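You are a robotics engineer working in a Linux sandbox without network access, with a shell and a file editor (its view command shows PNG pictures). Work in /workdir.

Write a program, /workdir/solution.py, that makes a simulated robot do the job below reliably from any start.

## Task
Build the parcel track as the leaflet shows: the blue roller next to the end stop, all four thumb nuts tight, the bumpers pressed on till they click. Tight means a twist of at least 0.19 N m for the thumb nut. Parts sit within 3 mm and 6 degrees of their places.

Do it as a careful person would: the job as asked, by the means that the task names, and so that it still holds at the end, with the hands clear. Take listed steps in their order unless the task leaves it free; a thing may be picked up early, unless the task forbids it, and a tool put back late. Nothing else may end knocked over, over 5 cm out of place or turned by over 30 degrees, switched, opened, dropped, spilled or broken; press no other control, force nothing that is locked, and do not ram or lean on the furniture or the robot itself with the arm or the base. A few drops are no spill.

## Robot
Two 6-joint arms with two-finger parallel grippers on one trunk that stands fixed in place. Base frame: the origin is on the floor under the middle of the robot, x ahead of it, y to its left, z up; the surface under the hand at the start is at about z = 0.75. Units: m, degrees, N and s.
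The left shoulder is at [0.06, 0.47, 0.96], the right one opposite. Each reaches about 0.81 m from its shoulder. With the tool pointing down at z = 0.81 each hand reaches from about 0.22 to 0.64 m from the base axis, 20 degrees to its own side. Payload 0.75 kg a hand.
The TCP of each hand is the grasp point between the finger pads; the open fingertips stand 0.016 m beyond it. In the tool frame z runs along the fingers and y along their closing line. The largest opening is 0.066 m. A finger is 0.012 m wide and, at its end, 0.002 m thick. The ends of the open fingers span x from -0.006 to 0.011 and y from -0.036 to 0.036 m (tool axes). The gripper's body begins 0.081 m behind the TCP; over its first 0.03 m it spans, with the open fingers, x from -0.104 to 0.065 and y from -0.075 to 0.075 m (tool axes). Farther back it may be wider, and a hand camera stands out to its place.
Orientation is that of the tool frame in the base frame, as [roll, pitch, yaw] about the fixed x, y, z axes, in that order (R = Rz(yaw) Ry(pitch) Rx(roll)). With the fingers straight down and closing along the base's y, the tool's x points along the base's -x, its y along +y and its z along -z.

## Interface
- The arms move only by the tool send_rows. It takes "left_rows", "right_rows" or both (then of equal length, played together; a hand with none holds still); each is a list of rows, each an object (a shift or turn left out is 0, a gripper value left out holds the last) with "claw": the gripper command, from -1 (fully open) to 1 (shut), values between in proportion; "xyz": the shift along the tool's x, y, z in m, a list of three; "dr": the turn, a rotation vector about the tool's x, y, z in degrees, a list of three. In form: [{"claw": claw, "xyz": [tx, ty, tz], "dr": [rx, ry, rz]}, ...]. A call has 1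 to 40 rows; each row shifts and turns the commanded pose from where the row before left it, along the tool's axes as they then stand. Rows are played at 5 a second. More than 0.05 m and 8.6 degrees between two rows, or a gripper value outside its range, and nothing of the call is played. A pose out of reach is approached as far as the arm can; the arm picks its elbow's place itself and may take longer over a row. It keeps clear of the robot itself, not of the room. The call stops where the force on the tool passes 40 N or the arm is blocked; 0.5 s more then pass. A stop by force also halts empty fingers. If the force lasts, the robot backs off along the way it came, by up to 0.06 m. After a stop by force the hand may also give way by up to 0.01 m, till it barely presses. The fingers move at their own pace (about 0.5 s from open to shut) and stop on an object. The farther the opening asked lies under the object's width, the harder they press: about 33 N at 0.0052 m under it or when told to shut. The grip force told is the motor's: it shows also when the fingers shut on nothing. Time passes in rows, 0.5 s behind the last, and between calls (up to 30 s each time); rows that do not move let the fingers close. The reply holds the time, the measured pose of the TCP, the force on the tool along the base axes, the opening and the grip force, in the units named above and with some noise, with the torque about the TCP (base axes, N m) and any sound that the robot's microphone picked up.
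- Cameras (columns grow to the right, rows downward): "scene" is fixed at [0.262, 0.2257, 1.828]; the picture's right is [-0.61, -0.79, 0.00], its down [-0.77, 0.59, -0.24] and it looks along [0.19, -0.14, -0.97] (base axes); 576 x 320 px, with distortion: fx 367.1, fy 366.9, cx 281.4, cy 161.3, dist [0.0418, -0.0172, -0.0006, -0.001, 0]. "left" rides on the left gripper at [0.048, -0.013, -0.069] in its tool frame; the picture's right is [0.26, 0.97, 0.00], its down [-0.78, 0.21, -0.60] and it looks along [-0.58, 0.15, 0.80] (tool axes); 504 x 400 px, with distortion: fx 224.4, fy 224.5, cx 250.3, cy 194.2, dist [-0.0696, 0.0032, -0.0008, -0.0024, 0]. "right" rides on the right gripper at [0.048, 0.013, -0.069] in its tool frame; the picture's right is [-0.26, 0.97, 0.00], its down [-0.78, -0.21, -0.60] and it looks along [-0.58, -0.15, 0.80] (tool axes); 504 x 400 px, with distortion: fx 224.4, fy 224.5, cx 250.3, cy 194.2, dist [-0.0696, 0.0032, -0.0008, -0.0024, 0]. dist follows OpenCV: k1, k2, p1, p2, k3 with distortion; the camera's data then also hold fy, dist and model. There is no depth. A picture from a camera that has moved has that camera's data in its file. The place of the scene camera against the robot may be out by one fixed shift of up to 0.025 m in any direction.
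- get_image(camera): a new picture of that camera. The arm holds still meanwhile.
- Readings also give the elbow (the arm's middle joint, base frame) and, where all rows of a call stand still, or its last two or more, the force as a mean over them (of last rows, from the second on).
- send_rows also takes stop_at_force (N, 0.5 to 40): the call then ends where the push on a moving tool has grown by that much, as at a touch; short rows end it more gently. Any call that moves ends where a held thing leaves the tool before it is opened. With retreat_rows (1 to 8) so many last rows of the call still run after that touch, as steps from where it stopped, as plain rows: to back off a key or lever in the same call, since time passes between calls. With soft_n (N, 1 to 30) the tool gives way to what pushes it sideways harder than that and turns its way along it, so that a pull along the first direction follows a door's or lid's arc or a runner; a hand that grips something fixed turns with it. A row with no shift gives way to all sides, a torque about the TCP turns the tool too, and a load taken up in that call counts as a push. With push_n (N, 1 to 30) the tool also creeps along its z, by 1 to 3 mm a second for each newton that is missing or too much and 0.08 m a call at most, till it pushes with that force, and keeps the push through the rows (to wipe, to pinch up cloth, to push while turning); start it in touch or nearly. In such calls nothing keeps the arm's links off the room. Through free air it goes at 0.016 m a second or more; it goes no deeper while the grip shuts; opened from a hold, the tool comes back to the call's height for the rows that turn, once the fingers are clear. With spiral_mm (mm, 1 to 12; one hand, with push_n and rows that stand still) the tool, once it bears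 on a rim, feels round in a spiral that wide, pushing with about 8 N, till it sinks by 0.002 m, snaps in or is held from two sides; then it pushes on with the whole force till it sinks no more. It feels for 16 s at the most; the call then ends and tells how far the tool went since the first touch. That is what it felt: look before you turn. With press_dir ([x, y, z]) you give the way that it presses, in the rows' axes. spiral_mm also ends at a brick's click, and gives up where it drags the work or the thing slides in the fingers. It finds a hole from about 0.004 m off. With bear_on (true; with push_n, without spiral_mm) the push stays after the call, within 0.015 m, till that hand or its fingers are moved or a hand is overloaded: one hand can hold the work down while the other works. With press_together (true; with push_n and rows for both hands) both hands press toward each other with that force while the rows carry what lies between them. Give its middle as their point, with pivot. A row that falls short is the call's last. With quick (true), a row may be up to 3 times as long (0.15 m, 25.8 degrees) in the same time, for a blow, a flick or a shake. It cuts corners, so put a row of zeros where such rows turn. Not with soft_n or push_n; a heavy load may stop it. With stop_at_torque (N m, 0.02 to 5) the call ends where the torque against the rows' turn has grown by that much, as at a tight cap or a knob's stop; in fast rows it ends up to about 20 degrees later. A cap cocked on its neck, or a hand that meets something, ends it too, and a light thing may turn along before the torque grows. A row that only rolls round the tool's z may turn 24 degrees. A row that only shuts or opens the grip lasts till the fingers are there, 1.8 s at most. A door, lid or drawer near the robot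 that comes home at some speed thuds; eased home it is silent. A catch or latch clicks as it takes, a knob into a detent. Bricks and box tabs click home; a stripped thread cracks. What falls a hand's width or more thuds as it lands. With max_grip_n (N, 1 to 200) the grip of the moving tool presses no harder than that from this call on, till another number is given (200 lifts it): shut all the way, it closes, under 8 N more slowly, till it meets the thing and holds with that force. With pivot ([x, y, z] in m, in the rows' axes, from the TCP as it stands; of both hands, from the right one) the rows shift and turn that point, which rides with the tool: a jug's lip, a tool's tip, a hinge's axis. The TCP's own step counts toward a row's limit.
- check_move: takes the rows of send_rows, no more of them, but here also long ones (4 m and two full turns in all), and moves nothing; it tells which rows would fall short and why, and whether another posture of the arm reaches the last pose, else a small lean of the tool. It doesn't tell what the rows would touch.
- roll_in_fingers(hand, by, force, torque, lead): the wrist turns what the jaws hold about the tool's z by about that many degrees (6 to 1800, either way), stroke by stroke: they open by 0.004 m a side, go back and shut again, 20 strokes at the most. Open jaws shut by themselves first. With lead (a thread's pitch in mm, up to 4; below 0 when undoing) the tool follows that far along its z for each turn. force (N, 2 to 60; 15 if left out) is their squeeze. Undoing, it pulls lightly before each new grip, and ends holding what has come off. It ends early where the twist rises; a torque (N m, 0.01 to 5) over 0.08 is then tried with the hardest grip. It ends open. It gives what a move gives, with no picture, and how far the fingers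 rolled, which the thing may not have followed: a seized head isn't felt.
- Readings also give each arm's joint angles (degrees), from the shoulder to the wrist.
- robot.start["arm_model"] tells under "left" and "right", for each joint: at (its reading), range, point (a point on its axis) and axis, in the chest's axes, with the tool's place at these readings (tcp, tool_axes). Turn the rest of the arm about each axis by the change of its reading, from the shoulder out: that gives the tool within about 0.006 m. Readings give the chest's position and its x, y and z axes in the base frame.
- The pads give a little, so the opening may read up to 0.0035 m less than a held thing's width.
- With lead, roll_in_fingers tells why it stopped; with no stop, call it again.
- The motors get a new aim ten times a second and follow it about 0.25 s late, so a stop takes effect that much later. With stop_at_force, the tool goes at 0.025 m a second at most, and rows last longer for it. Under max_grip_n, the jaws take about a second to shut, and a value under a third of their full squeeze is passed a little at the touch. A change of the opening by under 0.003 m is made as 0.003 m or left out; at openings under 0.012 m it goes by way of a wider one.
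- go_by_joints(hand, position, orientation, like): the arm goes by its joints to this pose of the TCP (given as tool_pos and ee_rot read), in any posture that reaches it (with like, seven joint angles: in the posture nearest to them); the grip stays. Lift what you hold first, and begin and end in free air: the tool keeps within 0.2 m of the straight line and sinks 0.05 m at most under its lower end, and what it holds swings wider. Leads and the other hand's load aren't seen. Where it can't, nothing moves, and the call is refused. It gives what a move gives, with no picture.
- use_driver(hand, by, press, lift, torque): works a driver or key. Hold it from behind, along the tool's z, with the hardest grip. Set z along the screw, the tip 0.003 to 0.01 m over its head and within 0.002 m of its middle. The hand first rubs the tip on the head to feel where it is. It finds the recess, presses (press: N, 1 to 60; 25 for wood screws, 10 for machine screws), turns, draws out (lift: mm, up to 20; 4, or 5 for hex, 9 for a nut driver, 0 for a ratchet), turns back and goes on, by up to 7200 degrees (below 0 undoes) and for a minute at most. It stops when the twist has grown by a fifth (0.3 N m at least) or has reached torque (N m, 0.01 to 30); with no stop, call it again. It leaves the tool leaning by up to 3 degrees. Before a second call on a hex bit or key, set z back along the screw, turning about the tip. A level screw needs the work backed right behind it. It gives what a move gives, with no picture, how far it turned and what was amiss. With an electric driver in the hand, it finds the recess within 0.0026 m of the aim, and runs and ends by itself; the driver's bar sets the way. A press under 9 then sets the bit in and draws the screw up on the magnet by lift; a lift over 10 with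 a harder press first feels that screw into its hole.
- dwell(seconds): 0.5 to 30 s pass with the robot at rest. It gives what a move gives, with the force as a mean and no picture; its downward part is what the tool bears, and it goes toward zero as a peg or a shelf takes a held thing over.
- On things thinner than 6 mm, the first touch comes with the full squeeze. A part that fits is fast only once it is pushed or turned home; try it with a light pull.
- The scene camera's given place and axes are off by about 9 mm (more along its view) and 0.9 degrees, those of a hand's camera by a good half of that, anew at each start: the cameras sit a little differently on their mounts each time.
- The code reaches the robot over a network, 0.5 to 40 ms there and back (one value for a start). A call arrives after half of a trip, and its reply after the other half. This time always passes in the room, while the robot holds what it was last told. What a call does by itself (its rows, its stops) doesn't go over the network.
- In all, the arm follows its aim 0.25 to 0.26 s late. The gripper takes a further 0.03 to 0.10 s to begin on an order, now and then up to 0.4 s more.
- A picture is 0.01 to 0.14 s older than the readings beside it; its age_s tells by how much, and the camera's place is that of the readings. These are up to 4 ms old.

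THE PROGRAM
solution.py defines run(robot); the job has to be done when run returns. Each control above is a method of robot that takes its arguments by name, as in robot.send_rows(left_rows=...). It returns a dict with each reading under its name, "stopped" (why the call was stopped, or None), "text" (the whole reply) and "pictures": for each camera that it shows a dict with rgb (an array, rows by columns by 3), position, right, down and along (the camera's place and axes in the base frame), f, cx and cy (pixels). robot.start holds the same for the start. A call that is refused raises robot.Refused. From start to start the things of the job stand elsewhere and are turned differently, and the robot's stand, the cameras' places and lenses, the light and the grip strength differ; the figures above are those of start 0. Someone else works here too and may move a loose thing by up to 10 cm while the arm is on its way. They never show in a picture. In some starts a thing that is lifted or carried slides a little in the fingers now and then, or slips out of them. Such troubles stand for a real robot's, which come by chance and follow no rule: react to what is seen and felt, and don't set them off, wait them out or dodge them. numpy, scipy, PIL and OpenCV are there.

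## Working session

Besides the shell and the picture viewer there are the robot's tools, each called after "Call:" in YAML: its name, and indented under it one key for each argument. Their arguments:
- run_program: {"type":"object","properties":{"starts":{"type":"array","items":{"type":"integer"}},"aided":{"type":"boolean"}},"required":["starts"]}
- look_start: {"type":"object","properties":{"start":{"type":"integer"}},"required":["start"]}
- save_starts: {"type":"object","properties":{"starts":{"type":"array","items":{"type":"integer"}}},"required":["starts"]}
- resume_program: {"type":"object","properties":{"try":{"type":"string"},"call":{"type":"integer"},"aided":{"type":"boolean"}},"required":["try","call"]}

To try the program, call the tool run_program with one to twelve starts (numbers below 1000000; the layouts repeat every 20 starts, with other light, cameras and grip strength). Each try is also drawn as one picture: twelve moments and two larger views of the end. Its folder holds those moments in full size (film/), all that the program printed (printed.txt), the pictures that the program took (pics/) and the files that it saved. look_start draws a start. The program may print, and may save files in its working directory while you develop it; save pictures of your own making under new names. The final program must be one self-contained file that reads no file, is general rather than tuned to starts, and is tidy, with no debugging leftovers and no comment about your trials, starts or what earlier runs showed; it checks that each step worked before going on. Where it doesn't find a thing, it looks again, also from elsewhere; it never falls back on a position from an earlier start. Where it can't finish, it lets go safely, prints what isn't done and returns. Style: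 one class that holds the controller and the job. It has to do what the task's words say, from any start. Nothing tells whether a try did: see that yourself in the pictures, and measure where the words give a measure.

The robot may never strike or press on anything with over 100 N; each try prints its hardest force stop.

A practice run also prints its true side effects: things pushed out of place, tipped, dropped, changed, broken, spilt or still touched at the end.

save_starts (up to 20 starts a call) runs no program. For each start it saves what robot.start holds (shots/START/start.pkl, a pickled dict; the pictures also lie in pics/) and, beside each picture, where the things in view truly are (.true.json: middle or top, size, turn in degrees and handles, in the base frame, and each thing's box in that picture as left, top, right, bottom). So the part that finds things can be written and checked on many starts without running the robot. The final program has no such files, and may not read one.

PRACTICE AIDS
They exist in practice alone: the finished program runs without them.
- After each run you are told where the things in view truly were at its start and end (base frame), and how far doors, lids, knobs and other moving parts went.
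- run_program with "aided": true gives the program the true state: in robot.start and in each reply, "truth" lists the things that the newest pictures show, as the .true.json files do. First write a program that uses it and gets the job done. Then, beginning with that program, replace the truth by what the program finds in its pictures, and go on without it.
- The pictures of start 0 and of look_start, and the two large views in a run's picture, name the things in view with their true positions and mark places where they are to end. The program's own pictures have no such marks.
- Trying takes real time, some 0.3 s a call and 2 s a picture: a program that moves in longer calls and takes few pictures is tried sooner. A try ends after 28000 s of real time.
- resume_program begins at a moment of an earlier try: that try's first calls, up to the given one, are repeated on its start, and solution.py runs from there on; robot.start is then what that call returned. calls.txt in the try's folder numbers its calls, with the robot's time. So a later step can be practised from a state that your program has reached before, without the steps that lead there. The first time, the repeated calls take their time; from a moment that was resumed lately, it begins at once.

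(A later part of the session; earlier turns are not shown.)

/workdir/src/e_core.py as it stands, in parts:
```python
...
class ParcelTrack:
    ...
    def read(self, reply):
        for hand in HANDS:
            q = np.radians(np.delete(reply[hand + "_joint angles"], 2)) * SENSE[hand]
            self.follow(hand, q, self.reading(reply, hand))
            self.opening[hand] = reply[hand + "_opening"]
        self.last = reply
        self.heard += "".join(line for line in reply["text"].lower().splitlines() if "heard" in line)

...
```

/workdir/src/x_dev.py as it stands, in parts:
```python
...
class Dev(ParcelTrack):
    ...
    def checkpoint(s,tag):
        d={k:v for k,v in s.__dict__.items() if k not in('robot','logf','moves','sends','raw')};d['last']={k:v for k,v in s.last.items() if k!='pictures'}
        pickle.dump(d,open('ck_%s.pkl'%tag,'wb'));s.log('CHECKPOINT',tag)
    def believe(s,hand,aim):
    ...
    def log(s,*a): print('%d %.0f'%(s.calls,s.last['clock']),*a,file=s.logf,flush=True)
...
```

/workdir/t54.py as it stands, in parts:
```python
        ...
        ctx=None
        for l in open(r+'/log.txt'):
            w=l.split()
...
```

Call:
run_program:
  starts: [41,53,56,62,64,65,66,67,70,75,78,83]
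  aided: true

```text
start 41: the program ran to its end; ended at 2111 s after 945 calls; force stops 0; side effects: none; picture: runs/024_start41/film.png
truly, at the start (base frame, m): steel roller middle [0.549, 0.245, 0.771], turned 0.0 degrees; steel roller middle [0.345, 0.245, 0.771], turned 0.0 degrees; steel roller middle [0.6, 0.245, 0.771], turned 0.0 degrees; steel roller middle [0.396, 0.245, 0.771], turned 0.0 degrees; steel roller middle [0.651, 0.245, 0.771], turned 0.0 degrees; steel roller middle [0.498, 0.245, 0.771], turned 0.0 degrees; brake roller middle [0.447, 0.245, 0.771], turned 0.0 degrees; end stop middle [0.5, -0.48, 0.789], turned -90.0 degrees; side guide middle [0.422, -0.1, 0.765], turned -90.0 degrees; side guide middle [0.337, -0.092, 0.765], turned 97.0 degrees; entry bumper middle [0.615, -0.35, 0.769], turned -90.0 degrees; thumb nut middle [0.53, -0.35, 0.767], turned -90.0 degrees; thumb nut middle [0.53, -0.412, 0.767], turned -90.0 degrees; entry bumper middle [0.615, -0.412, 0.769], turned -90.0 degrees; thumb nut middle [0.455, -0.35, 0.767], turned -90.0 degrees; thumb nut middle [0.426, -0.443, 0.767], turned 25.0 degrees
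truly, at the end (base frame, m): steel roller middle [0.557, -0.089, 0.796], turned 90.0 degrees; steel roller middle [0.555, 0.003, 0.796], turned -90.0 degrees; steel roller middle [0.557, -0.135, 0.796], turned 90.0 degrees; steel roller middle [0.557, -0.044, 0.796], turned -90.0 degrees; steel roller middle [0.557, -0.181, 0.796], turned 90.0 degrees; steel roller middle [0.557, 0.048, 0.796], turned -90.0 degrees; brake roller middle [0.557, -0.227, 0.796], turned 90.0 degrees; end stop middle [0.556, -0.271, 0.809], turned -90.0 degrees; side guide middle [0.633, -0.09, 0.811], turned -90.0 degrees; side guide middle [0.479, -0.091, 0.811], turned 90.0 degrees; entry bumper middle [0.632, 0.094, 0.815], turned -52.0 degrees; thumb nut middle [0.48, -0.205, 0.827], turned -60.0 degrees; thumb nut middle [0.632, 0.025, 0.827], turned -20.0 degrees; entry bumper middle [0.48, 0.094, 0.815], turned -9.0 degrees; thumb nut middle [0.632, -0.205, 0.827], turned -161.0 degrees; thumb nut middle [0.48, 0.025, 0.827], turned 172.0 degrees
all done

start 53: the program ran to its end; ended at 2260 s after 1112 calls; force stops 0; side effects: none; picture: runs/024_start53/film.png
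truly, at the start (base frame, m): steel roller middle [0.599, 0.395, 0.771], turned 0.0 degrees; steel roller middle [0.395, 0.395, 0.771], turned 0.0 degrees; steel roller middle [0.65, 0.395, 0.771], turned 0.0 degrees; steel roller middle [0.446, 0.395, 0.771], turned 0.0 degrees; steel roller middle [0.701, 0.395, 0.771], turned 0.0 degrees; steel roller middle [0.548, 0.395, 0.771], turned 0.0 degrees; brake roller middle [0.497, 0.395, 0.771], turned 0.0 degrees; end stop middle [0.55, -0.33, 0.789], turned -90.0 degrees; side guide middle [0.472, 0.05, 0.765], turned -90.0 degrees; side guide middle [0.388, 0.122, 0.765], turned 96.0 degrees; entry bumper middle [0.665, -0.2, 0.769], turned -90.0 degrees; thumb nut middle [0.58, -0.2, 0.767], turned -90.0 degrees; thumb nut middle [0.58, -0.262, 0.767], turned -90.0 degrees; entry bumper middle [0.665, -0.262, 0.769], turned -90.0 degrees; thumb nut middle [0.505, -0.2, 0.767], turned -90.0 degrees; thumb nut middle [0.412, -0.281, 0.767], turned 45.0 degrees
truly, at the end (base frame, m): steel roller middle [0.61, 0.151, 0.796], turned -90.0 degrees; steel roller middle [0.61, 0.06, 0.796], turned -90.0 degrees; steel roller middle [0.609, 0.197, 0.796], turned -90.0 degrees; steel roller middle [0.61, 0.013, 0.796], turned -90.0 degrees; steel roller middle [0.609, -0.032, 0.796], turned -90.0 degrees; steel roller middle [0.611, 0.106, 0.796], turned -90.0 degrees; brake roller middle [0.61, -0.079, 0.796], turned -90.0 degrees; end stop middle [0.609, -0.122, 0.809], turned -90.0 degrees; side guide middle [0.686, 0.06, 0.811], turned -90.0 degrees; side guide middle [0.532, 0.061, 0.811], turned 90.0 degrees; entry bumper middle [0.686, 0.243, 0.815], turned -127.0 degrees; thumb nut middle [0.532, -0.055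, 0.827], turned -84.0 degrees; thumb nut middle [0.685, 0.174, 0.827], turned -88.0 degrees; entry bumper middle [0.534, 0.244, 0.815], turned -27.0 degrees; thumb nut middle [0.684, -0.056, 0.827], turned 160.0 degrees; thumb nut middle [0.533, 0.175, 0.827], turned 99.0 degrees
all done

start 56: the program ran to its end; ended at 2034 s after 979 calls; force stops 0; side effects: none; picture: runs/024_start56/film.png
truly, at the start (base frame, m): steel roller middle [0.549, 0.395, 0.771], turned 0.0 degrees; steel roller middle [0.345, 0.395, 0.771], turned 0.0 degrees; steel roller middle [0.6, 0.395, 0.771], turned 0.0 degrees; steel roller middle [0.396, 0.395, 0.771], turned 0.0 degrees; steel roller middle [0.651, 0.395, 0.771], turned 0.0 degrees; steel roller middle [0.498, 0.395, 0.771], turned 0.0 degrees; brake roller middle [0.447, 0.395, 0.771], turned 0.0 degrees; end stop middle [0.5, -0.33, 0.789], turned -90.0 degrees; side guide middle [0.422, 0.05, 0.765], turned -90.0 degrees; side guide middle [0.366, 0.07, 0.765], turned -90.0 degrees; entry bumper middle [0.615, -0.2, 0.769], turned -90.0 degrees; thumb nut middle [0.53, -0.2, 0.767], turned -90.0 degrees; thumb nut middle [0.53, -0.262, 0.767], turned -90.0 degrees; entry bumper middle [0.615, -0.262, 0.769], turned -90.0 degrees; thumb nut middle [0.455, -0.2, 0.767], turned -90.0 degrees; thumb nut middle [0.455, -0.262, 0.767], turned -90.0 degrees
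truly, at the end (base frame, m): steel roller middle [0.559, 0.106, 0.796], turned -90.0 degrees; steel roller middle [0.559, 0.015, 0.796], turned -90.0 degrees; steel roller middle [0.56, 0.152, 0.796], turned -90.0 degrees; steel roller middle [0.561, -0.031, 0.796], turned -90.0 degrees; steel roller middle [0.558, 0.199, 0.796], turned -90.0 degrees; steel roller middle [0.559, 0.06, 0.796], turned -90.0 degrees; brake roller middle [0.561, -0.077, 0.796], turned -90.0 degrees; end stop middle [0.561, -0.121, 0.809], turned -90.0 degrees; side guide middle [0.636, 0.061, 0.811], turned -90.0 degrees; side guide middle [0.483, 0.061, 0.811], turned -90.0 degrees; entry bumper middle [0.635, 0.245, 0.815], turned -93.0 degrees; thumb nut middle [0.635, 0.176, 0.827], turned -73.0 degrees; thumb nut middle [0.483, 0.175, 0.827], turned 11.0 degrees; entry bumper middle [0.483, 0.244, 0.815], turned -31.0 degrees; thumb nut middle [0.636, -0.054, 0.827], turned -23.0 degrees; thumb nut middle [0.484, -0.055, 0.827], turned -15.0 degrees
all done

start 62: the program ran to its end; ended at 2082 s after 933 calls; force stops 0; side effects: none; picture: runs/024_start62/film.png
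truly, at the start (base frame, m): steel roller middle [0.599, 0.295, 0.771], turned 0.0 degrees; steel roller middle [0.395, 0.295, 0.771], turned 0.0 degrees; steel roller middle [0.65, 0.295, 0.771], turned 0.0 degrees; steel roller middle [0.446, 0.295, 0.771], turned 0.0 degrees; steel roller middle [0.701, 0.295, 0.771], turned 0.0 degrees; steel roller middle [0.548, 0.295, 0.771], turned 0.0 degrees; brake roller middle [0.497, 0.295, 0.771], turned 0.0 degrees; end stop middle [0.55, -0.43, 0.789], turned -90.0 degrees; side guide middle [0.472, -0.05, 0.765], turned -90.0 degrees; side guide middle [0.416, -0.03, 0.765], turned -90.0 degrees; entry bumper middle [0.665, -0.3, 0.769], turned -90.0 degrees; thumb nut middle [0.58, -0.3, 0.767], turned -90.0 degrees; thumb nut middle [0.58, -0.362, 0.767], turned -90.0 degrees; entry bumper middle [0.665, -0.362, 0.769], turned -90.0 degrees; thumb nut middle [0.505, -0.3, 0.767], turned -90.0 degrees; thumb nut middle [0.489, -0.384, 0.767], turned -19.0 degrees
truly, at the end (base frame, m): steel roller middle [0.61, -0.039, 0.796], turned -90.0 degrees; steel roller middle [0.608, 0.052, 0.796], turned -90.0 degrees; steel roller middle [0.611, -0.086, 0.796], turned -90.0 degrees; steel roller middle [0.61, 0.007, 0.796], turned -90.0 degrees; steel roller middle [0.61, -0.131, 0.796], turned -90.0 degrees; steel roller middle [0.609, 0.098, 0.796], turned -90.0 degrees; brake roller middle [0.611, -0.177, 0.796], turned -90.0 degrees; end stop middle [0.609, -0.221, 0.809], turned -90.0 degrees; side guide middle [0.686, -0.039, 0.811], turned -90.0 degrees; side guide middle [0.533, -0.04, 0.811], turned -90.0 degrees; entry bumper middle [0.685, 0.145, 0.815], turned 32.0 degrees; thumb nut middle [0.533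, -0.154, 0.827], turned -57.0 degrees; thumb nut middle [0.685, 0.076, 0.827], turned 65.0 degrees; entry bumper middle [0.533, 0.145, 0.815], turned -17.0 degrees; thumb nut middle [0.685, -0.154, 0.827], turned -150.0 degrees; thumb nut middle [0.533, 0.076, 0.827], turned 88.0 degrees
all done

start 64: the program ran to its end; ended at 2078 s after 1052 calls; force stops 0; side effects: none; picture: runs/024_start64/film.png
truly, at the start (base frame, m): steel roller middle [0.499, 0.345, 0.771], turned 0.0 degrees; steel roller middle [0.295, 0.345, 0.771], turned 0.0 degrees; steel roller middle [0.55, 0.345, 0.771], turned 0.0 degrees; steel roller middle [0.346, 0.345, 0.771], turned 0.0 degrees; steel roller middle [0.601, 0.345, 0.771], turned 0.0 degrees; steel roller middle [0.448, 0.345, 0.771], turned 0.0 degrees; brake roller middle [0.397, 0.345, 0.771], turned 0.0 degrees; end stop middle [0.45, -0.38, 0.789], turned -90.0 degrees; side guide middle [0.372, 0.0, 0.765], turned -90.0 degrees; side guide middle [0.316, 0.02, 0.765], turned -90.0 degrees; entry bumper middle [0.565, -0.25, 0.769], turned -90.0 degrees; thumb nut middle [0.48, -0.25, 0.767], turned -90.0 degrees; thumb nut middle [0.48, -0.312, 0.767], turned -90.0 degrees; entry bumper middle [0.562, -0.3, 0.769], turned 101.0 degrees; thumb nut middle [0.405, -0.25, 0.767], turned -90.0 degrees; thumb nut middle [0.335, -0.327, 0.767], turned -102.0 degrees
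truly, at the end (base frame, m): steel roller middle [0.509, 0.011, 0.796], turned -90.0 degrees; steel roller middle [0.507, 0.149, 0.796], turned -91.0 degrees; steel roller middle [0.507, 0.056, 0.796], turned -90.0 degrees; steel roller middle [0.509, -0.082, 0.796], turned -90.0 degrees; steel roller middle [0.509, 0.103, 0.796], turned -90.0 degrees; steel roller middle [0.509, -0.036, 0.796], turned -90.0 degrees; brake roller middle [0.509, -0.127, 0.796], turned -90.0 degrees; end stop middle [0.508, -0.171, 0.809], turned -90.0 degrees; side guide middle [0.585, 0.01, 0.811], turned -90.0 degrees; side guide middle [0.432, 0.011, 0.811], turned -90.0 degrees; entry bumper middle [0.585, 0.194, 0.815], turned -51.0 degrees; thumb nut middle [0.431, -0.104, 0.827], turned -64.0 degrees; thumb nut middle [0.432, 0.126, 0.827], turned -14.0 degrees; entry bumper middle [0.433, 0.195, 0.815], turned 120.0 degrees; thumb nut middle [0.583, -0.105, 0.827], turned -148.0 degrees; thumb nut middle [0.584, 0.125, 0.827], turned -30.0 degrees
all done

start 65: the program ran to its end; ended at 2123 s after 988 calls; force stops 0; side effects: none; picture: runs/024_start65/film.png
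truly, at the start (base frame, m): steel roller middle [0.599, 0.345, 0.771], turned 0.0 degrees; steel roller middle [0.395, 0.345, 0.771], turned 0.0 degrees; steel roller middle [0.65, 0.345, 0.771], turned 0.0 degrees; steel roller middle [0.446, 0.345, 0.771], turned 0.0 degrees; steel roller middle [0.701, 0.345, 0.771], turned 0.0 degrees; steel roller middle [0.548, 0.345, 0.771], turned 0.0 degrees; brake roller middle [0.497, 0.345, 0.771], turned 0.0 degrees; end stop middle [0.55, -0.38, 0.789], turned -90.0 degrees; side guide middle [0.472, 0.0, 0.765], turned -90.0 degrees; side guide middle [0.416, 0.02, 0.765], turned -90.0 degrees; entry bumper middle [0.665, -0.25, 0.769], turned -90.0 degrees; thumb nut middle [0.58, -0.25, 0.767], turned -90.0 degrees; thumb nut middle [0.58, -0.312, 0.767], turned -90.0 degrees; entry bumper middle [0.665, -0.312, 0.769], turned -90.0 degrees; thumb nut middle [0.505, -0.25, 0.767], turned -90.0 degrees; thumb nut middle [0.452, -0.327, 0.767], turned -167.0 degrees
truly, at the end (base frame, m): steel roller middle [0.602, 0.149, 0.796], turned -89.0 degrees; steel roller middle [0.603, 0.058, 0.796], turned -89.0 degrees; steel roller middle [0.606, -0.034, 0.796], turned -89.0 degrees; steel roller middle [0.603, 0.012, 0.796], turned -89.0 degrees; steel roller middle [0.606, -0.08, 0.796], turned -89.0 degrees; steel roller middle [0.604, 0.103, 0.796], turned -89.0 degrees; brake roller middle [0.607, -0.127, 0.796], turned -89.0 degrees; end stop middle [0.608, -0.17, 0.809], turned -89.0 degrees; side guide middle [0.681, 0.013, 0.811], turned -89.0 degrees; side guide middle [0.527, 0.011, 0.811], turned -89.0 degrees; entry bumper middle [0.677, 0.197, 0.815], turned -41.0 degrees; thumb nut middle [0.529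, -0.105, 0.827], turned -98.0 degrees; thumb nut middle [0.526, 0.125, 0.827], turned -12.0 degrees; entry bumper middle [0.525, 0.194, 0.815], turned -28.0 degrees; thumb nut middle [0.681, -0.102, 0.827], turned -4.0 degrees; thumb nut middle [0.678, 0.128, 0.827], turned -73.0 degrees
all done

start 66: the program ran to its end; ended at 1891 s after 876 calls; force stops 0; side effects: none; picture: runs/024_start66/film.png
truly, at the start (base frame, m): steel roller middle [0.499, 0.395, 0.771], turned 0.0 degrees; steel roller middle [0.295, 0.395, 0.771], turned 0.0 degrees; steel roller middle [0.55, 0.395, 0.771], turned 0.0 degrees; steel roller middle [0.346, 0.395, 0.771], turned 0.0 degrees; steel roller middle [0.601, 0.395, 0.771], turned 0.0 degrees; steel roller middle [0.448, 0.395, 0.771], turned 0.0 degrees; brake roller middle [0.397, 0.395, 0.771], turned 0.0 degrees; end stop middle [0.45, -0.33, 0.789], turned -90.0 degrees; side guide middle [0.372, 0.05, 0.765], turned -90.0 degrees; side guide middle [0.316, 0.07, 0.765], turned -90.0 degrees; entry bumper middle [0.565, -0.2, 0.769], turned -90.0 degrees; thumb nut middle [0.48, -0.2, 0.767], turned -90.0 degrees; thumb nut middle [0.48, -0.262, 0.767], turned -90.0 degrees; entry bumper middle [0.565, -0.262, 0.769], turned -90.0 degrees; thumb nut middle [0.405, -0.2, 0.767], turned -90.0 degrees; thumb nut middle [0.315, -0.275, 0.767], turned -66.0 degrees
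truly, at the end (base frame, m): steel roller middle [0.51, 0.106, 0.796], turned -90.0 degrees; steel roller middle [0.509, 0.014, 0.796], turned -90.0 degrees; steel roller middle [0.509, 0.152, 0.796], turned -90.0 degrees; steel roller middle [0.509, -0.031, 0.796], turned -90.0 degrees; steel roller middle [0.51, 0.198, 0.796], turned -90.0 degrees; steel roller middle [0.508, 0.06, 0.796], turned -90.0 degrees; brake roller middle [0.51, -0.077, 0.796], turned 90.0 degrees; end stop middle [0.51, -0.121, 0.809], turned -90.0 degrees; side guide middle [0.585, 0.06, 0.811], turned -90.0 degrees; side guide middle [0.433, 0.06, 0.811], turned -90.0 degrees; entry bumper middle [0.585, 0.244, 0.815], turned -45.0 degrees; thumb nut middle [0.433, -0.055, 0.827], turned -60.0 degrees; thumb nut middle [0.433, 0.175, 0.827], turned -14.0 degrees; entry bumper middle [0.433, 0.244, 0.815], turned -94.0 degrees; thumb nut middle [0.585, -0.055, 0.827], turned -8.0 degrees; thumb nut middle [0.585, 0.175, 0.827], turned -11.0 degrees
all done

start 67: the program ran to its end; ended at 1980 s after 971 calls; force stops 0; side effects: none; picture: runs/024_start67/film.png
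truly, at the start (base frame, m): steel roller middle [0.449, 0.295, 0.771], turned 0.0 degrees; steel roller middle [0.245, 0.295, 0.771], turned 0.0 degrees; steel roller middle [0.5, 0.295, 0.771], turned 0.0 degrees; steel roller middle [0.296, 0.295, 0.771], turned 0.0 degrees; steel roller middle [0.551, 0.295, 0.771], turned 0.0 degrees; steel roller middle [0.398, 0.295, 0.771], turned 0.0 degrees; brake roller middle [0.347, 0.295, 0.771], turned 0.0 degrees; end stop middle [0.4, -0.43, 0.789], turned -90.0 degrees; side guide middle [0.322, -0.05, 0.765], turned -90.0 degrees; side guide middle [0.234, -0.07, 0.765], turned -83.0 degrees; entry bumper middle [0.515, -0.3, 0.769], turned -90.0 degrees; thumb nut middle [0.43, -0.3, 0.767], turned -90.0 degrees; thumb nut middle [0.432, -0.385, 0.767], turned 170.0 degrees; entry bumper middle [0.515, -0.362, 0.769], turned -90.0 degrees; thumb nut middle [0.355, -0.3, 0.767], turned -90.0 degrees; thumb nut middle [0.321, -0.382, 0.767], turned 34.0 degrees
truly, at the end (base frame, m): steel roller middle [0.458, 0.051, 0.796], turned -90.0 degrees; steel roller middle [0.459, -0.04, 0.796], turned -90.0 degrees; steel roller middle [0.459, 0.098, 0.796], turned -90.0 degrees; steel roller middle [0.459, -0.087, 0.796], turned -90.0 degrees; steel roller middle [0.459, -0.132, 0.796], turned 90.0 degrees; steel roller middle [0.46, 0.005, 0.796], turned -90.0 degrees; brake roller middle [0.459, -0.178, 0.796], turned -90.0 degrees; end stop middle [0.459, -0.222, 0.809], turned -90.0 degrees; side guide middle [0.534, -0.041, 0.811], turned -90.0 degrees; side guide middle [0.382, -0.041, 0.811], turned -90.0 degrees; entry bumper middle [0.535, 0.144, 0.815], turned -68.0 degrees; thumb nut middle [0.382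, -0.155, 0.827], turned -65.0 degrees; thumb nut middle [0.383, 0.075, 0.827], turned -108.0 degrees; entry bumper middle [0.383, 0.144, 0.815], turned -129.0 degrees; thumb nut middle [0.534, -0.155, 0.827], turned -155.0 degrees; thumb nut middle [0.535, 0.075, 0.827], turned 108.0 degrees
all done

start 70: the program ran to its end; ended at 1911 s after 897 calls; force stops 1, the hardest at 40 N; side effects: none; picture: runs/024_start70/film.png
truly, at the start (base frame, m): steel roller middle [0.449, 0.395, 0.771], turned 0.0 degrees; steel roller middle [0.245, 0.395, 0.771], turned 0.0 degrees; steel roller middle [0.5, 0.395, 0.771], turned 0.0 degrees; steel roller middle [0.296, 0.395, 0.771], turned 0.0 degrees; steel roller middle [0.551, 0.395, 0.771], turned 0.0 degrees; steel roller middle [0.398, 0.395, 0.771], turned 0.0 degrees; brake roller middle [0.347, 0.395, 0.771], turned 0.0 degrees; end stop middle [0.4, -0.33, 0.789], turned -90.0 degrees; side guide middle [0.322, 0.05, 0.765], turned -90.0 degrees; side guide middle [0.247, 0.03, 0.765], turned -88.0 degrees; entry bumper middle [0.515, -0.2, 0.769], turned -90.0 degrees; thumb nut middle [0.43, -0.2, 0.767], turned -90.0 degrees; thumb nut middle [0.43, -0.262, 0.767], turned -90.0 degrees; entry bumper middle [0.518, -0.31, 0.769], turned 176.0 degrees; thumb nut middle [0.355, -0.2, 0.767], turned -90.0 degrees; thumb nut middle [0.272, -0.288, 0.767], turned 25.0 degrees
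truly, at the end (base frame, m): steel roller middle [0.459, 0.106, 0.796], turned -90.0 degrees; steel roller middle [0.457, 0.014, 0.796], turned -90.0 degrees; steel roller middle [0.458, 0.152, 0.796], turned -90.0 degrees; steel roller middle [0.459, -0.031, 0.796], turned -90.0 degrees; steel roller middle [0.458, 0.198, 0.796], turned -90.0 degrees; steel roller middle [0.459, 0.06, 0.796], turned -90.0 degrees; brake roller middle [0.46, -0.078, 0.796], turned -90.0 degrees; end stop middle [0.459, -0.121, 0.809], turned -90.0 degrees; side guide middle [0.534, 0.061, 0.811], turned -90.0 degrees; side guide middle [0.382, 0.061, 0.811], turned -90.0 degrees; entry bumper middle [0.535, 0.244, 0.815], turned -60.0 degrees; thumb nut middle [0.382, -0.055, 0.827], turned -58.0 degrees; thumb nut middle [0.534, 0.175, 0.827], turned -38.0 degrees; entry bumper middle [0.383, 0.244, 0.815], turned 136.0 degrees; thumb nut middle [0.534, -0.055, 0.827], turned -46.0 degrees; thumb nut middle [0.382, 0.175, 0.827], turned 107.0 degrees
all done

start 75: the program ran to its end; ended at 2251 s after 1018 calls; force stops 2, the hardest at 40 N; side effects: rt nut01 on the floor; rt frame is still touched; picture: runs/024_start75/film.png
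truly, at the start (base frame, m): steel roller middle [0.599, 0.395, 0.771], turned 0.0 degrees; steel roller middle [0.395, 0.395, 0.771], turned 0.0 degrees; steel roller middle [0.65, 0.395, 0.771], turned 0.0 degrees; steel roller middle [0.446, 0.395, 0.771], turned 0.0 degrees; steel roller middle [0.701, 0.395, 0.771], turned 0.0 degrees; steel roller middle [0.548, 0.395, 0.771], turned 0.0 degrees; brake roller middle [0.497, 0.395, 0.771], turned 0.0 degrees; end stop middle [0.55, -0.33, 0.789], turned -90.0 degrees; side guide middle [0.472, 0.05, 0.765], turned -90.0 degrees; side guide middle [0.388, -0.057, 0.765], turned 96.0 degrees; entry bumper middle [0.665, -0.2, 0.769], turned -90.0 degrees; thumb nut middle [0.58, -0.2, 0.767], turned -90.0 degrees; thumb nut middle [0.58, -0.262, 0.767], turned -90.0 degrees; entry bumper middle [0.665, -0.262, 0.769], turned -90.0 degrees; thumb nut middle [0.505, -0.2, 0.767], turned -90.0 degrees; thumb nut middle [0.47, -0.277, 0.767], turned -32.0 degrees
truly, at the end (base frame, m): steel roller middle [0.583, 0.146, 0.798], turned -174.0 degrees; steel roller middle [0.579, 0.054, 0.798], turned -95.0 degrees; steel roller middle [0.585, 0.192, 0.798], turned -174.0 degrees; steel roller middle [0.577, 0.008, 0.798], turned -95.0 degrees; steel roller middle [0.576, -0.037, 0.798], turned -93.0 degrees; steel roller middle [0.581, 0.1, 0.798], turned -95.0 degrees; brake roller middle [0.574, -0.083, 0.798], turned -93.0 degrees; end stop middle [0.571, -0.128, 0.811], turned -92.0 degrees; side guide middle [0.655, 0.051, 0.811], turned -92.0 degrees; side guide middle [0.503, 0.058, 0.814], turned 88.0 degrees; entry bumper middle [0.665, -0.2, 0.769], turned -90.0 degrees; thumb nut middle [0.498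, -0.058, 0.83], turned -125.0 degrees; entry bumper middle [0.665, -0.262, 0.769], turned -90.0 degrees; thumb nut middle [0.65, -0.064, 0.827], turned -36.0 degrees; thumb nut middle [0.659, 0.166, 0.827], turned -2.0 degrees; track frame middle [0.578, 0.054, 0.794], turned -92.0 degrees
truly, parts that move: left drawer of the table slides from 0 (shut) to 310 (open) mm: 0 at the start, 0 to 0 on the way, 0 at the end; right drawer of the table slides from 0 (shut) to 310 (open) mm: 0 at the start, 0 to 0 on the way, 0 at the end
SystemError: too many

start 78: the program ran to its end; ended at 726 s after 448 calls; force stops 0; side effects: rt guide0 is still touched; picture: runs/024_start78/film.png
truly, at the start (base frame, m): steel roller middle [0.499, 0.395, 0.771], turned 0.0 degrees; steel roller middle [0.295, 0.395, 0.771], turned 0.0 degrees; steel roller middle [0.55, 0.395, 0.771], turned 0.0 degrees; steel roller middle [0.346, 0.395, 0.771], turned 0.0 degrees; steel roller middle [0.601, 0.395, 0.771], turned 0.0 degrees; steel roller middle [0.448, 0.395, 0.771], turned 0.0 degrees; brake roller middle [0.397, 0.395, 0.771], turned 0.0 degrees; end stop middle [0.45, -0.33, 0.789], turned -90.0 degrees; side guide middle [0.372, 0.05, 0.765], turned -90.0 degrees; side guide middle [0.298, 0.106, 0.765], turned -76.0 degrees; entry bumper middle [0.565, -0.2, 0.769], turned -90.0 degrees; thumb nut middle [0.48, -0.2, 0.767], turned -90.0 degrees; thumb nut middle [0.483, -0.274, 0.767], turned -113.0 degrees; entry bumper middle [0.565, -0.262, 0.769], turned -90.0 degrees; thumb nut middle [0.405, -0.2, 0.767], turned -90.0 degrees; thumb nut middle [0.319, -0.281, 0.767], turned -106.0 degrees
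truly, at the end (base frame, m): steel roller middle [0.511, 0.105, 0.796], turned -90.0 degrees; steel roller middle [0.51, 0.013, 0.796], turned -90.0 degrees; steel roller middle [0.51, 0.152, 0.796], turned -90.0 degrees; steel roller middle [0.509, -0.032, 0.796], turned -90.0 degrees; steel roller middle [0.51, 0.197, 0.796], turned -90.0 degrees; steel roller middle [0.51, 0.059, 0.796], turned -90.0 degrees; brake roller middle [0.511, -0.078, 0.796], turned 90.0 degrees; end stop middle [0.511, -0.122, 0.809], turned -90.0 degrees; side guide middle [0.589, 0.135, 1.061], turned -92.0 degrees; side guide middle [0.298, 0.106, 0.765], turned -76.0 degrees; entry bumper middle [0.565, -0.2, 0.769], turned -90.0 degrees; thumb nut middle [0.48, -0.2, 0.767], turned -90.0 degrees; thumb nut middle [0.483, -0.274, 0.767], turned -113.0 degrees; entry bumper middle [0.565, -0.262, 0.769], turned -90.0 degrees; thumb nut middle [0.405, -0.2, 0.767], turned -90.0 degrees; thumb nut middle [0.319, -0.281, 0.767], turned -106.0 degrees
RuntimeError: there is no room to put guide 1 down

start 83: the program ran to its end; ended at 1263 s after 812 calls; force stops 0; side effects: none; picture: runs/024_start83/film.png
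truly, at the start (base frame, m): steel roller middle [0.549, 0.245, 0.771], turned 0.0 degrees; steel roller middle [0.345, 0.245, 0.771], turned 0.0 degrees; steel roller middle [0.6, 0.245, 0.771], turned 0.0 degrees; steel roller middle [0.396, 0.245, 0.771], turned 0.0 degrees; steel roller middle [0.651, 0.245, 0.771], turned 0.0 degrees; steel roller middle [0.498, 0.245, 0.771], turned 0.0 degrees; brake roller middle [0.447, 0.245, 0.771], turned 0.0 degrees; end stop middle [0.5, -0.48, 0.789], turned -90.0 degrees; side guide middle [0.422, -0.1, 0.765], turned -90.0 degrees; side guide middle [0.366, -0.08, 0.765], turned -90.0 degrees; entry bumper middle [0.615, -0.35, 0.769], turned -90.0 degrees; thumb nut middle [0.53, -0.35, 0.767], turned -90.0 degrees; thumb nut middle [0.53, -0.412, 0.767], turned -90.0 degrees; entry bumper middle [0.622, -0.461, 0.769], turned 98.0 degrees; thumb nut middle [0.455, -0.35, 0.767], turned -90.0 degrees; thumb nut middle [0.424, -0.431, 0.767], turned -93.0 degrees
truly, at the end (base frame, m): steel roller middle [0.561, -0.09, 0.796], turned 90.0 degrees; steel roller middle [0.56, 0.003, 0.796], turned -90.0 degrees; steel roller middle [0.562, -0.136, 0.796], turned -90.0 degrees; steel roller middle [0.56, -0.043, 0.796], turned -90.0 degrees; steel roller middle [0.561, -0.182, 0.796], turned -90.0 degrees; steel roller middle [0.561, 0.048, 0.796], turned -90.0 degrees; brake roller middle [0.562, -0.228, 0.796], turned -90.0 degrees; end stop middle [0.517, -0.459, 0.773], turned 90.0 degrees; side guide middle [0.422, -0.1, 0.765], turned -90.0 degrees; side guide middle [0.366, -0.08, 0.765], turned -90.0 degrees; entry bumper middle [0.616, -0.35, 0.769], turned -90.0 degrees; thumb nut middle [0.531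, -0.35, 0.767], turned -90.0 degrees; thumb nut middle [0.531, -0.412, 0.767], turned -90.0 degrees; entry bumper middle [0.623, -0.461, 0.769], turned 98.0 degrees; thumb nut middle [0.456, -0.35, 0.767], turned -90.0 degrees; thumb nut middle [0.424, -0.431, 0.767], turned -93.0 degrees
RuntimeError: no stop is to be found
```

```bash
cd /workdir && cat > sm.py <<'E'
#!/usr/bin/env python3
# compact summary of runs: sm.py 019 [start...]
import sys,glob,re
for d in sorted(glob.glob('/workdir/runs/%s_start*'%sys.argv[1])):
    st=d.split('start')[-1]
    if sys.argv[2:] and st not in sys.argv[2:]: continue
    L=open(d+'/log.txt').read().split('\n');out=[];cnt={};last=0
    for l in L:
        w=l.split()
        if len(w)<3 or not w[0].isdigit(): continue
        if w[2]=='DONE': out.append('%s%s+%d'%(w[3][:2],w[4],int(w[0])-last));last=int(w[0])
        elif w[2]=='CHECKPOINT' and w[3]=='00': last=int(w[0])
        elif w[2]=='FAIL': out.append('\n   FAIL@%s %s\n   '%(w[0],re.sub(r'stopped in row \d+ \(\w+ hand\): |; the commanded pose is now the measured one|\(the readings are from after the stop\)','',' '.join(w[3:]))[:170].replace("'","")))
        elif w[2]=='TEXT':
            t=re.sub(r"'stops so far: [^']*',? ?",'',l.split('TEXT',1)[1]);t=re.sub(r'[-\d.]+','#',t)
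            if '[]' in t and 'None' in t or 'snap' in t: continue
            t=re.sub(r'.*\(row #: (.*?);.*',r'\1',t);t=re.sub(r'.*hand\): ','',t)[:50];cnt.setdefault(t,[]).append(w[0])
        elif 'SHIFTED' in l: cnt.setdefault('shifted',[]).append(w[0]+w[4][:2])
    print('==',st,' '.join(out))
    for k,v in cnt.items(): print('    *',k.strip(),len(v),' '.join(v[:6]))
E
./sm.py 024
```

```text
== 41 st1+49 st6+28 st2+27 st4+36 st3+42 st5+40 bl1+40 st1+91 gu1+39 gu2+27 nu2+103 nu1+78 nu3+134 nu4+97 bu1+42 bu2+34
    * shifted 2 376st 380st
    * the arm can't take that pose from this posture 1 634
== 53 st1+30 st6+34 st2+32 st5+55 st4+27 st3+42 bl1+46 st1+79 gu1+37 gu2+25 
   FAIL@469 11 nut nut 4 is not between the fingers [fit_nut, screw]
    nu4+278 nu3+86 nu1+132 nu2+96 bu2+37 bu1+38
    * shifted 3 304st 325st 1072bu
== 56 st1+26 st6+32 st2+26 st4+28 st5+27 st3+25 bl1+37 st1+124 gu2+95 gu1+30 nu4+118 
   FAIL@610 12 nut nut 2 is not where it was [fit_nut, take, pick, seize]
    nu3+93 nu2+109 nu1+95 bu1+39 bu2+37
    * shifted 2 610nu 933bu
== 62 st2+28 st6+26 st1+30 st3+45 st4+40 st5+38 bl1+51 st1+25 gu1+36 gu2+25 nu2+154 nu1+78 nu3+147 nu4+95 bu1+39 bu2+38
    * shifted 2 290bl 310st
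== 64 st2+26 st1+24 st3+26 st4+32 st5+32 st6+39 bl1+45 
   FAIL@398 8 stop stop 1 does not go into its place [fit_long, thread]
    st1+281 gu1+35 gu2+25 nu4+99 nu2+77 nu1+104 nu3+93 bu2+38 bu1+38
    * shifted 2 256bl 414st
== 65 st1+28 st6+30 st2+28 st4+30 st3+66 st5+41 bl1+43 st1+48 gu2+52 gu1+36 nu3+142 nu2+85 nu4+149 nu1+95 bu1+37 bu2+40
    * shifted 3 272bl 320st 341st
== 66 st2+26 st6+28 st1+25 st3+28 st4+26 st5+31 bl1+37 st1+122 gu1+23 gu2+28 nu1+125 nu2+76 nu4+94 nu3+97 bu1+37 bu2+37
    * shifted 1 827bu
== 67 st3+29 st1+30 st2+28 st6+26 st5+32 st4+42 bl1+39 
   FAIL@395 8 stop stop 1 does not go into its place [fit_long, thread]
    st1+237 gu1+24 gu2+28 nu2+77 nu1+79 nu3+97 nu4+96 bu2+38 bu1+33
    * shifted 2 233bl 721nu
== 70 st3+31 st1+29 st2+28 st4+29 st5+26 st6+29 bl1+38 st1+97 
   FAIL@350 9 guide the left arm was stopped: the held thing left the tool [fit_long, fetch, pick, glide, drive, drive, send, send]
    
   FAIL@365 9 guide the left arm was stopped: the held thing left the tool [fit_long, thread, line_up, travel, drive, drive, send, send]
    gu1+65 
   FAIL@414 10 guide the left arm was stopped: the held thing left the tool [fit_long, fetch, pick, glide, drive, drive, send, send]
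    gu2+41 nu1+96 nu3+84 nu4+93 nu2+94 bu2+42 bu1+37
    * shifted 2 40st 272st
    * the held thing left the tool; the commanded pose i 3 350 365 414
    * the force on the tool passed its limit at # N (the 1 467
== 75 st1+32 st6+27 st2+26 st4+29 st3+26 st5+39 bl1+49 st1+47 gu1+35 gu2+33 
   FAIL@590 11 nut nut 1 is not between the fingers [fit_nut, screw]
    nu1+254 nu2+83 nu4+112 
   FAIL@849 14 nut nut 3 is not where it was [fit_nut, take, pick, seize]
    
   FAIL@874 14 nut neither hand can get at nut 3 [fit_nut, take]
    
   FAIL@904 14 nut nut 3 is not where it was [fit_nut, take, pick, seize]
    
   FAIL@929 14 nut nut 3 is not where it was [fit_nut, take, pick, seize]
    
   FAIL@971 14 nut the left arm was stopped: the force on the tool passed its limit at 40 N  [fit_nut, start_nut, line_up, travel, drive, drive, send, send]
    
   FAIL@986 14 nut nut 3 is not where it was [fit_nut, take, pick, seize]
    
   FAIL@1018 14 nut the right arm was stopped: the force on the tool passed its limit at 40 N  [fit_nut, take, set_down, travel, drive, drive, send, send]
   
    * shifted 7 276st 296st 302st 394nu 597fr 979fr
    * send_rows ['heard: thud'] None 1 841
    * the force on the tool passed its limit at # N (the 2 971 1018
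== 78 st1+26 st6+28 st2+26 st3+24 st4+28 st5+27 bl1+39 st1+44 
   FAIL@423 9 guide guide 1 does not go into its place [fit_long, thread]
    
   FAIL@428 let_go there is no room to put guide 1 down [let_go, let_go, set_down]
    
   FAIL@432 let_go there is no room to put guide 1 down [let_go, let_go, set_down]
    
   FAIL@436 let_go there is no room to put guide 1 down [let_go, let_go, set_down]
    
   FAIL@440 let_go there is no room to put guide 1 down [let_go, let_go, set_down]
    
   FAIL@444 let_go there is no room to put guide 1 down [let_go, let_go, set_down]
    
   FAIL@448 let_go there is no room to put guide 1 down [let_go, let_go, set_down]
   
== 83 st5+28 st6+28 st4+26 st2+57 st1+38 st3+41 bl1+39 
   FAIL@299 8 stop stop 1 is not where it was [fit_long, fetch, pick, seize]
    
   FAIL@312 8 stop stop 1 is not where it was [fit_long, fetch, pick, seize]
    
   FAIL@325 8 stop stop 1 is not where it was [fit_long, fetch, pick, seize]
    
   FAIL@471 8 stop stop 1 does not go into its place [fit_long, thread]
    
   FAIL@620 8 stop stop 1 does not go into its place [fit_long, thread]
    
   FAIL@774 8 stop stop 1 does not go into its place [fit_long, thread]
    
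   FAIL@812 8 stop no stop is to be found [seek]
   
    * shifted 3 636st 645st 786st
```

```bash
cd /workdir && ls && wc -l src/*.py && cat mk.sh && ./sm.py 024 | cut -c1-220 | head -120
```

```text
ba.py
crop.py
dev.py
dev2.py
dev3.py
e1.py
e10.py
e11.py
e12.py
e13.py
e14.py
e2.py
e3.py
e4.py
e5.py
e6.py
e7.py
e8.py
e9.py
ed.py
fake.py
geo.py
lg.sh
lib0.py
map.npy
mk.sh
mo.py
mont.py
p1.py
p2.py
p3.py
p4.py
p5.py
p6.py
p7.py
p8.py
p9.py
pics
runs
shots
sm.py
solution.py
src
src_bak1
src_bak2
src_bak3
start0
t1.py
t10.py
t11.py
t12.py
t13.py
t14.py
t15.py
t16.py
t17.py
t2.py
t20.py
t21.py
t22.py
t23.py
t24.py
t25.py
t26.py
t27.py
t28.py
t29.py
t3.py
t30.py
t31.py
t32.py
t33.py
t34.py
t35.py
t36.py
t37.py
t38.py
t39.py
t4.py
t40.py
t41.py
t42.py
t43.py
t44.py
t45.py
t46.py
t47.py
t48.py
t49.py
t5.py
t50.py
t51.py
t52.py
t53.py
t54.py
t6.py
t7.py
t8.py
t9.py
v
zo.py
    80 src/a_geom.py
   102 src/b_arm.py
   345 src/c_vision.py
   117 src/d_parts.py
   420 src/e_core.py
   460 src/f_job.py
   167 src/g_nuts.py
   111 src/g_zflow.py
   102 src/x_dev.py
  1904 total
#!/bin/bash
# mk.sh experiment.py [checkpoint.pkl]
cd /workdir; cat src/a_geom.py src/c_vision.py src/b_arm.py src/d_parts.py src/e_core.py src/f_job.py src/g_*.py src/x_dev.py $1 > solution.py 2>/dev/null
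[ -n "$2" ] && python3 -c "
import base64,zlib,pickle,sys
b=open('$2','rb').read();print('\nSTATE=%r'%base64.b64encode(zlib.compress(b)).decode());print('resume at call',pickle.loads(b)['calls'],file=sys.stderr)" >> solution.py
python3 -c "import ast;ast.parse(open('solution.py').read())"
== 41 st1+49 st6+28 st2+27 st4+36 st3+42 st5+40 bl1+40 st1+91 gu1+39 gu2+27 nu2+103 nu1+78 nu3+134 nu4+97 bu1+42 bu2+34
    * shifted 2 376st 380st
    * the arm can't take that pose from this posture 1 634
== 53 st1+30 st6+34 st2+32 st5+55 st4+27 st3+42 bl1+46 st1+79 gu1+37 gu2+25 
   FAIL@469 11 nut nut 4 is not between the fingers [fit_nut, screw]
    nu4+278 nu3+86 nu1+132 nu2+96 bu2+37 bu1+38
    * shifted 3 304st 325st 1072bu
== 56 st1+26 st6+32 st2+26 st4+28 st5+27 st3+25 bl1+37 st1+124 gu2+95 gu1+30 nu4+118 
   FAIL@610 12 nut nut 2 is not where it was [fit_nut, take, pick, seize]
    nu3+93 nu2+109 nu1+95 bu1+39 bu2+37
    * shifted 2 610nu 933bu
== 62 st2+28 st6+26 st1+30 st3+45 st4+40 st5+38 bl1+51 st1+25 gu1+36 gu2+25 nu2+154 nu1+78 nu3+147 nu4+95 bu1+39 bu2+38
    * shifted 2 290bl 310st
== 64 st2+26 st1+24 st3+26 st4+32 st5+32 st6+39 bl1+45 
   FAIL@398 8 stop stop 1 does not go into its place [fit_long, thread]
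    st1+281 gu1+35 gu2+25 nu4+99 nu2+77 nu1+104 nu3+93 bu2+38 bu1+38
    * shifted 2 256bl 414st
== 65 st1+28 st6+30 st2+28 st4+30 st3+66 st5+41 bl1+43 st1+48 gu2+52 gu1+36 nu3+142 nu2+85 nu4+149 nu1+95 bu1+37 bu2+40
    * shifted 3 272bl 320st 341st
== 66 st2+26 st6+28 st1+25 st3+28 st4+26 st5+31 bl1+37 st1+122 gu1+23 gu2+28 nu1+125 nu2+76 nu4+94 nu3+97 bu1+37 bu2+37
    * shifted 1 827bu
== 67 st3+29 st1+30 st2+28 st6+26 st5+32 st4+42 bl1+39 
   FAIL@395 8 stop stop 1 does not go into its place [fit_long, thread]
    st1+237 gu1+24 gu2+28 nu2+77 nu1+79 nu3+97 nu4+96 bu2+38 bu1+33
    * shifted 2 233bl 721nu
== 70 st3+31 st1+29 st2+28 st4+29 st5+26 st6+29 bl1+38 st1+97 
   FAIL@350 9 guide the left arm was stopped: the held thing left the tool [fit_long, fetch, pick, glide, drive, drive, send, send]
    
   FAIL@365 9 guide the left arm was stopped: the held thing left the tool [fit_long, thread, line_up, travel, drive, drive, send, send]
    gu1+65 
   FAIL@414 10 guide the left arm was stopped: the held thing left the tool [fit_long, fetch, pick, glide, drive, drive, send, send]
    gu2+41 nu1+96 nu3+84 nu4+93 nu2+94 bu2+42 bu1+37
    * shifted 2 40st 272st
    * the held thing left the tool; the commanded pose i 3 350 365 414
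    * the force on the tool passed its limit at # N (the 1 467
== 75 st1+32 st6+27 st2+26 st4+29 st3+26 st5+39 bl1+49 st1+47 gu1+35 gu2+33 
   FAIL@590 11 nut nut 1 is not between the fingers [fit_nut, screw]
    nu1+254 nu2+83 nu4+112 
   FAIL@849 14 nut nut 3 is not where it was [fit_nut, take, pick, seize]
    
   FAIL@874 14 nut neither hand can get at nut 3 [fit_nut, take]
    
   FAIL@904 14 nut nut 3 is not where it was [fit_nut, take, pick, seize]
    
   FAIL@929 14 nut nut 3 is not where it was [fit_nut, take, pick, seize]
    
   FAIL@971 14 nut the left arm was stopped: the force on the tool passed its limit at 40 N  [fit_nut, start_nut, line_up, travel, drive, drive, send, send]
    
   FAIL@986 14 nut nut 3 is not where it was [fit_nut, take, pick, seize]
    
   FAIL@1018 14 nut the right arm was stopped: the force on the tool passed its limit at 40 N  [fit_nut, take, set_down, travel, drive, drive, send, send]
   
    * shifted 7 276st 296st 302st 394nu 597fr 979fr
    * send_rows ['heard: thud'] None 1 841
    * the force on the tool passed its limit at # N (the 2 971 1018
== 78 st1+26 st6+28 st2+26 st3+24 st4+28 st5+27 bl1+39 st1+44 
   FAIL@423 9 guide guide 1 does not go into its place [fit_long, thread]
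    
   FAIL@428 let_go there is no room to put guide 1 down [let_go, let_go, set_down]
    
   FAIL@432 let_go there is no room to put guide 1 down [let_go, let_go, set_down]
    
   FAIL@436 let_go there is no room to put guide 1 down [let_go, let_go, set_down]
    
   FAIL@440 let_go there is no room to put guide 1 down [let_go, let_go, set_down]
    
   FAIL@444 let_go there is no room to put guide 1 down [let_go, let_go, set_down]
    
   FAIL@448 let_go there is no room to put guide 1 down [let_go, let_go, set_down]
   
== 83 st5+28 st6+28 st4+26 st2+57 st1+38 st3+41 bl1+39 
   FAIL@299 8 stop stop 1 is not where it was [fit_long, fetch, pick, seize]
    
   FAIL@312 8 stop stop 1 is not where it was [fit_long, fetch, pick, seize]
    
   FAIL@325 8 stop stop 1 is not where it was [fit_long, fetch, pick, seize]
    
   FAIL@471 8 stop stop 1 does not go into its place [fit_long, thread]
    
   FAIL@620 8 stop stop 1 does not go into its place [fit_long, thread]
    
   FAIL@774 8 stop stop 1 does not go into its place [fit_long, thread]
    
   FAIL@812 8 stop no stop is to be found [seek]
   
    * shifted 3 636st 645st 786st
```

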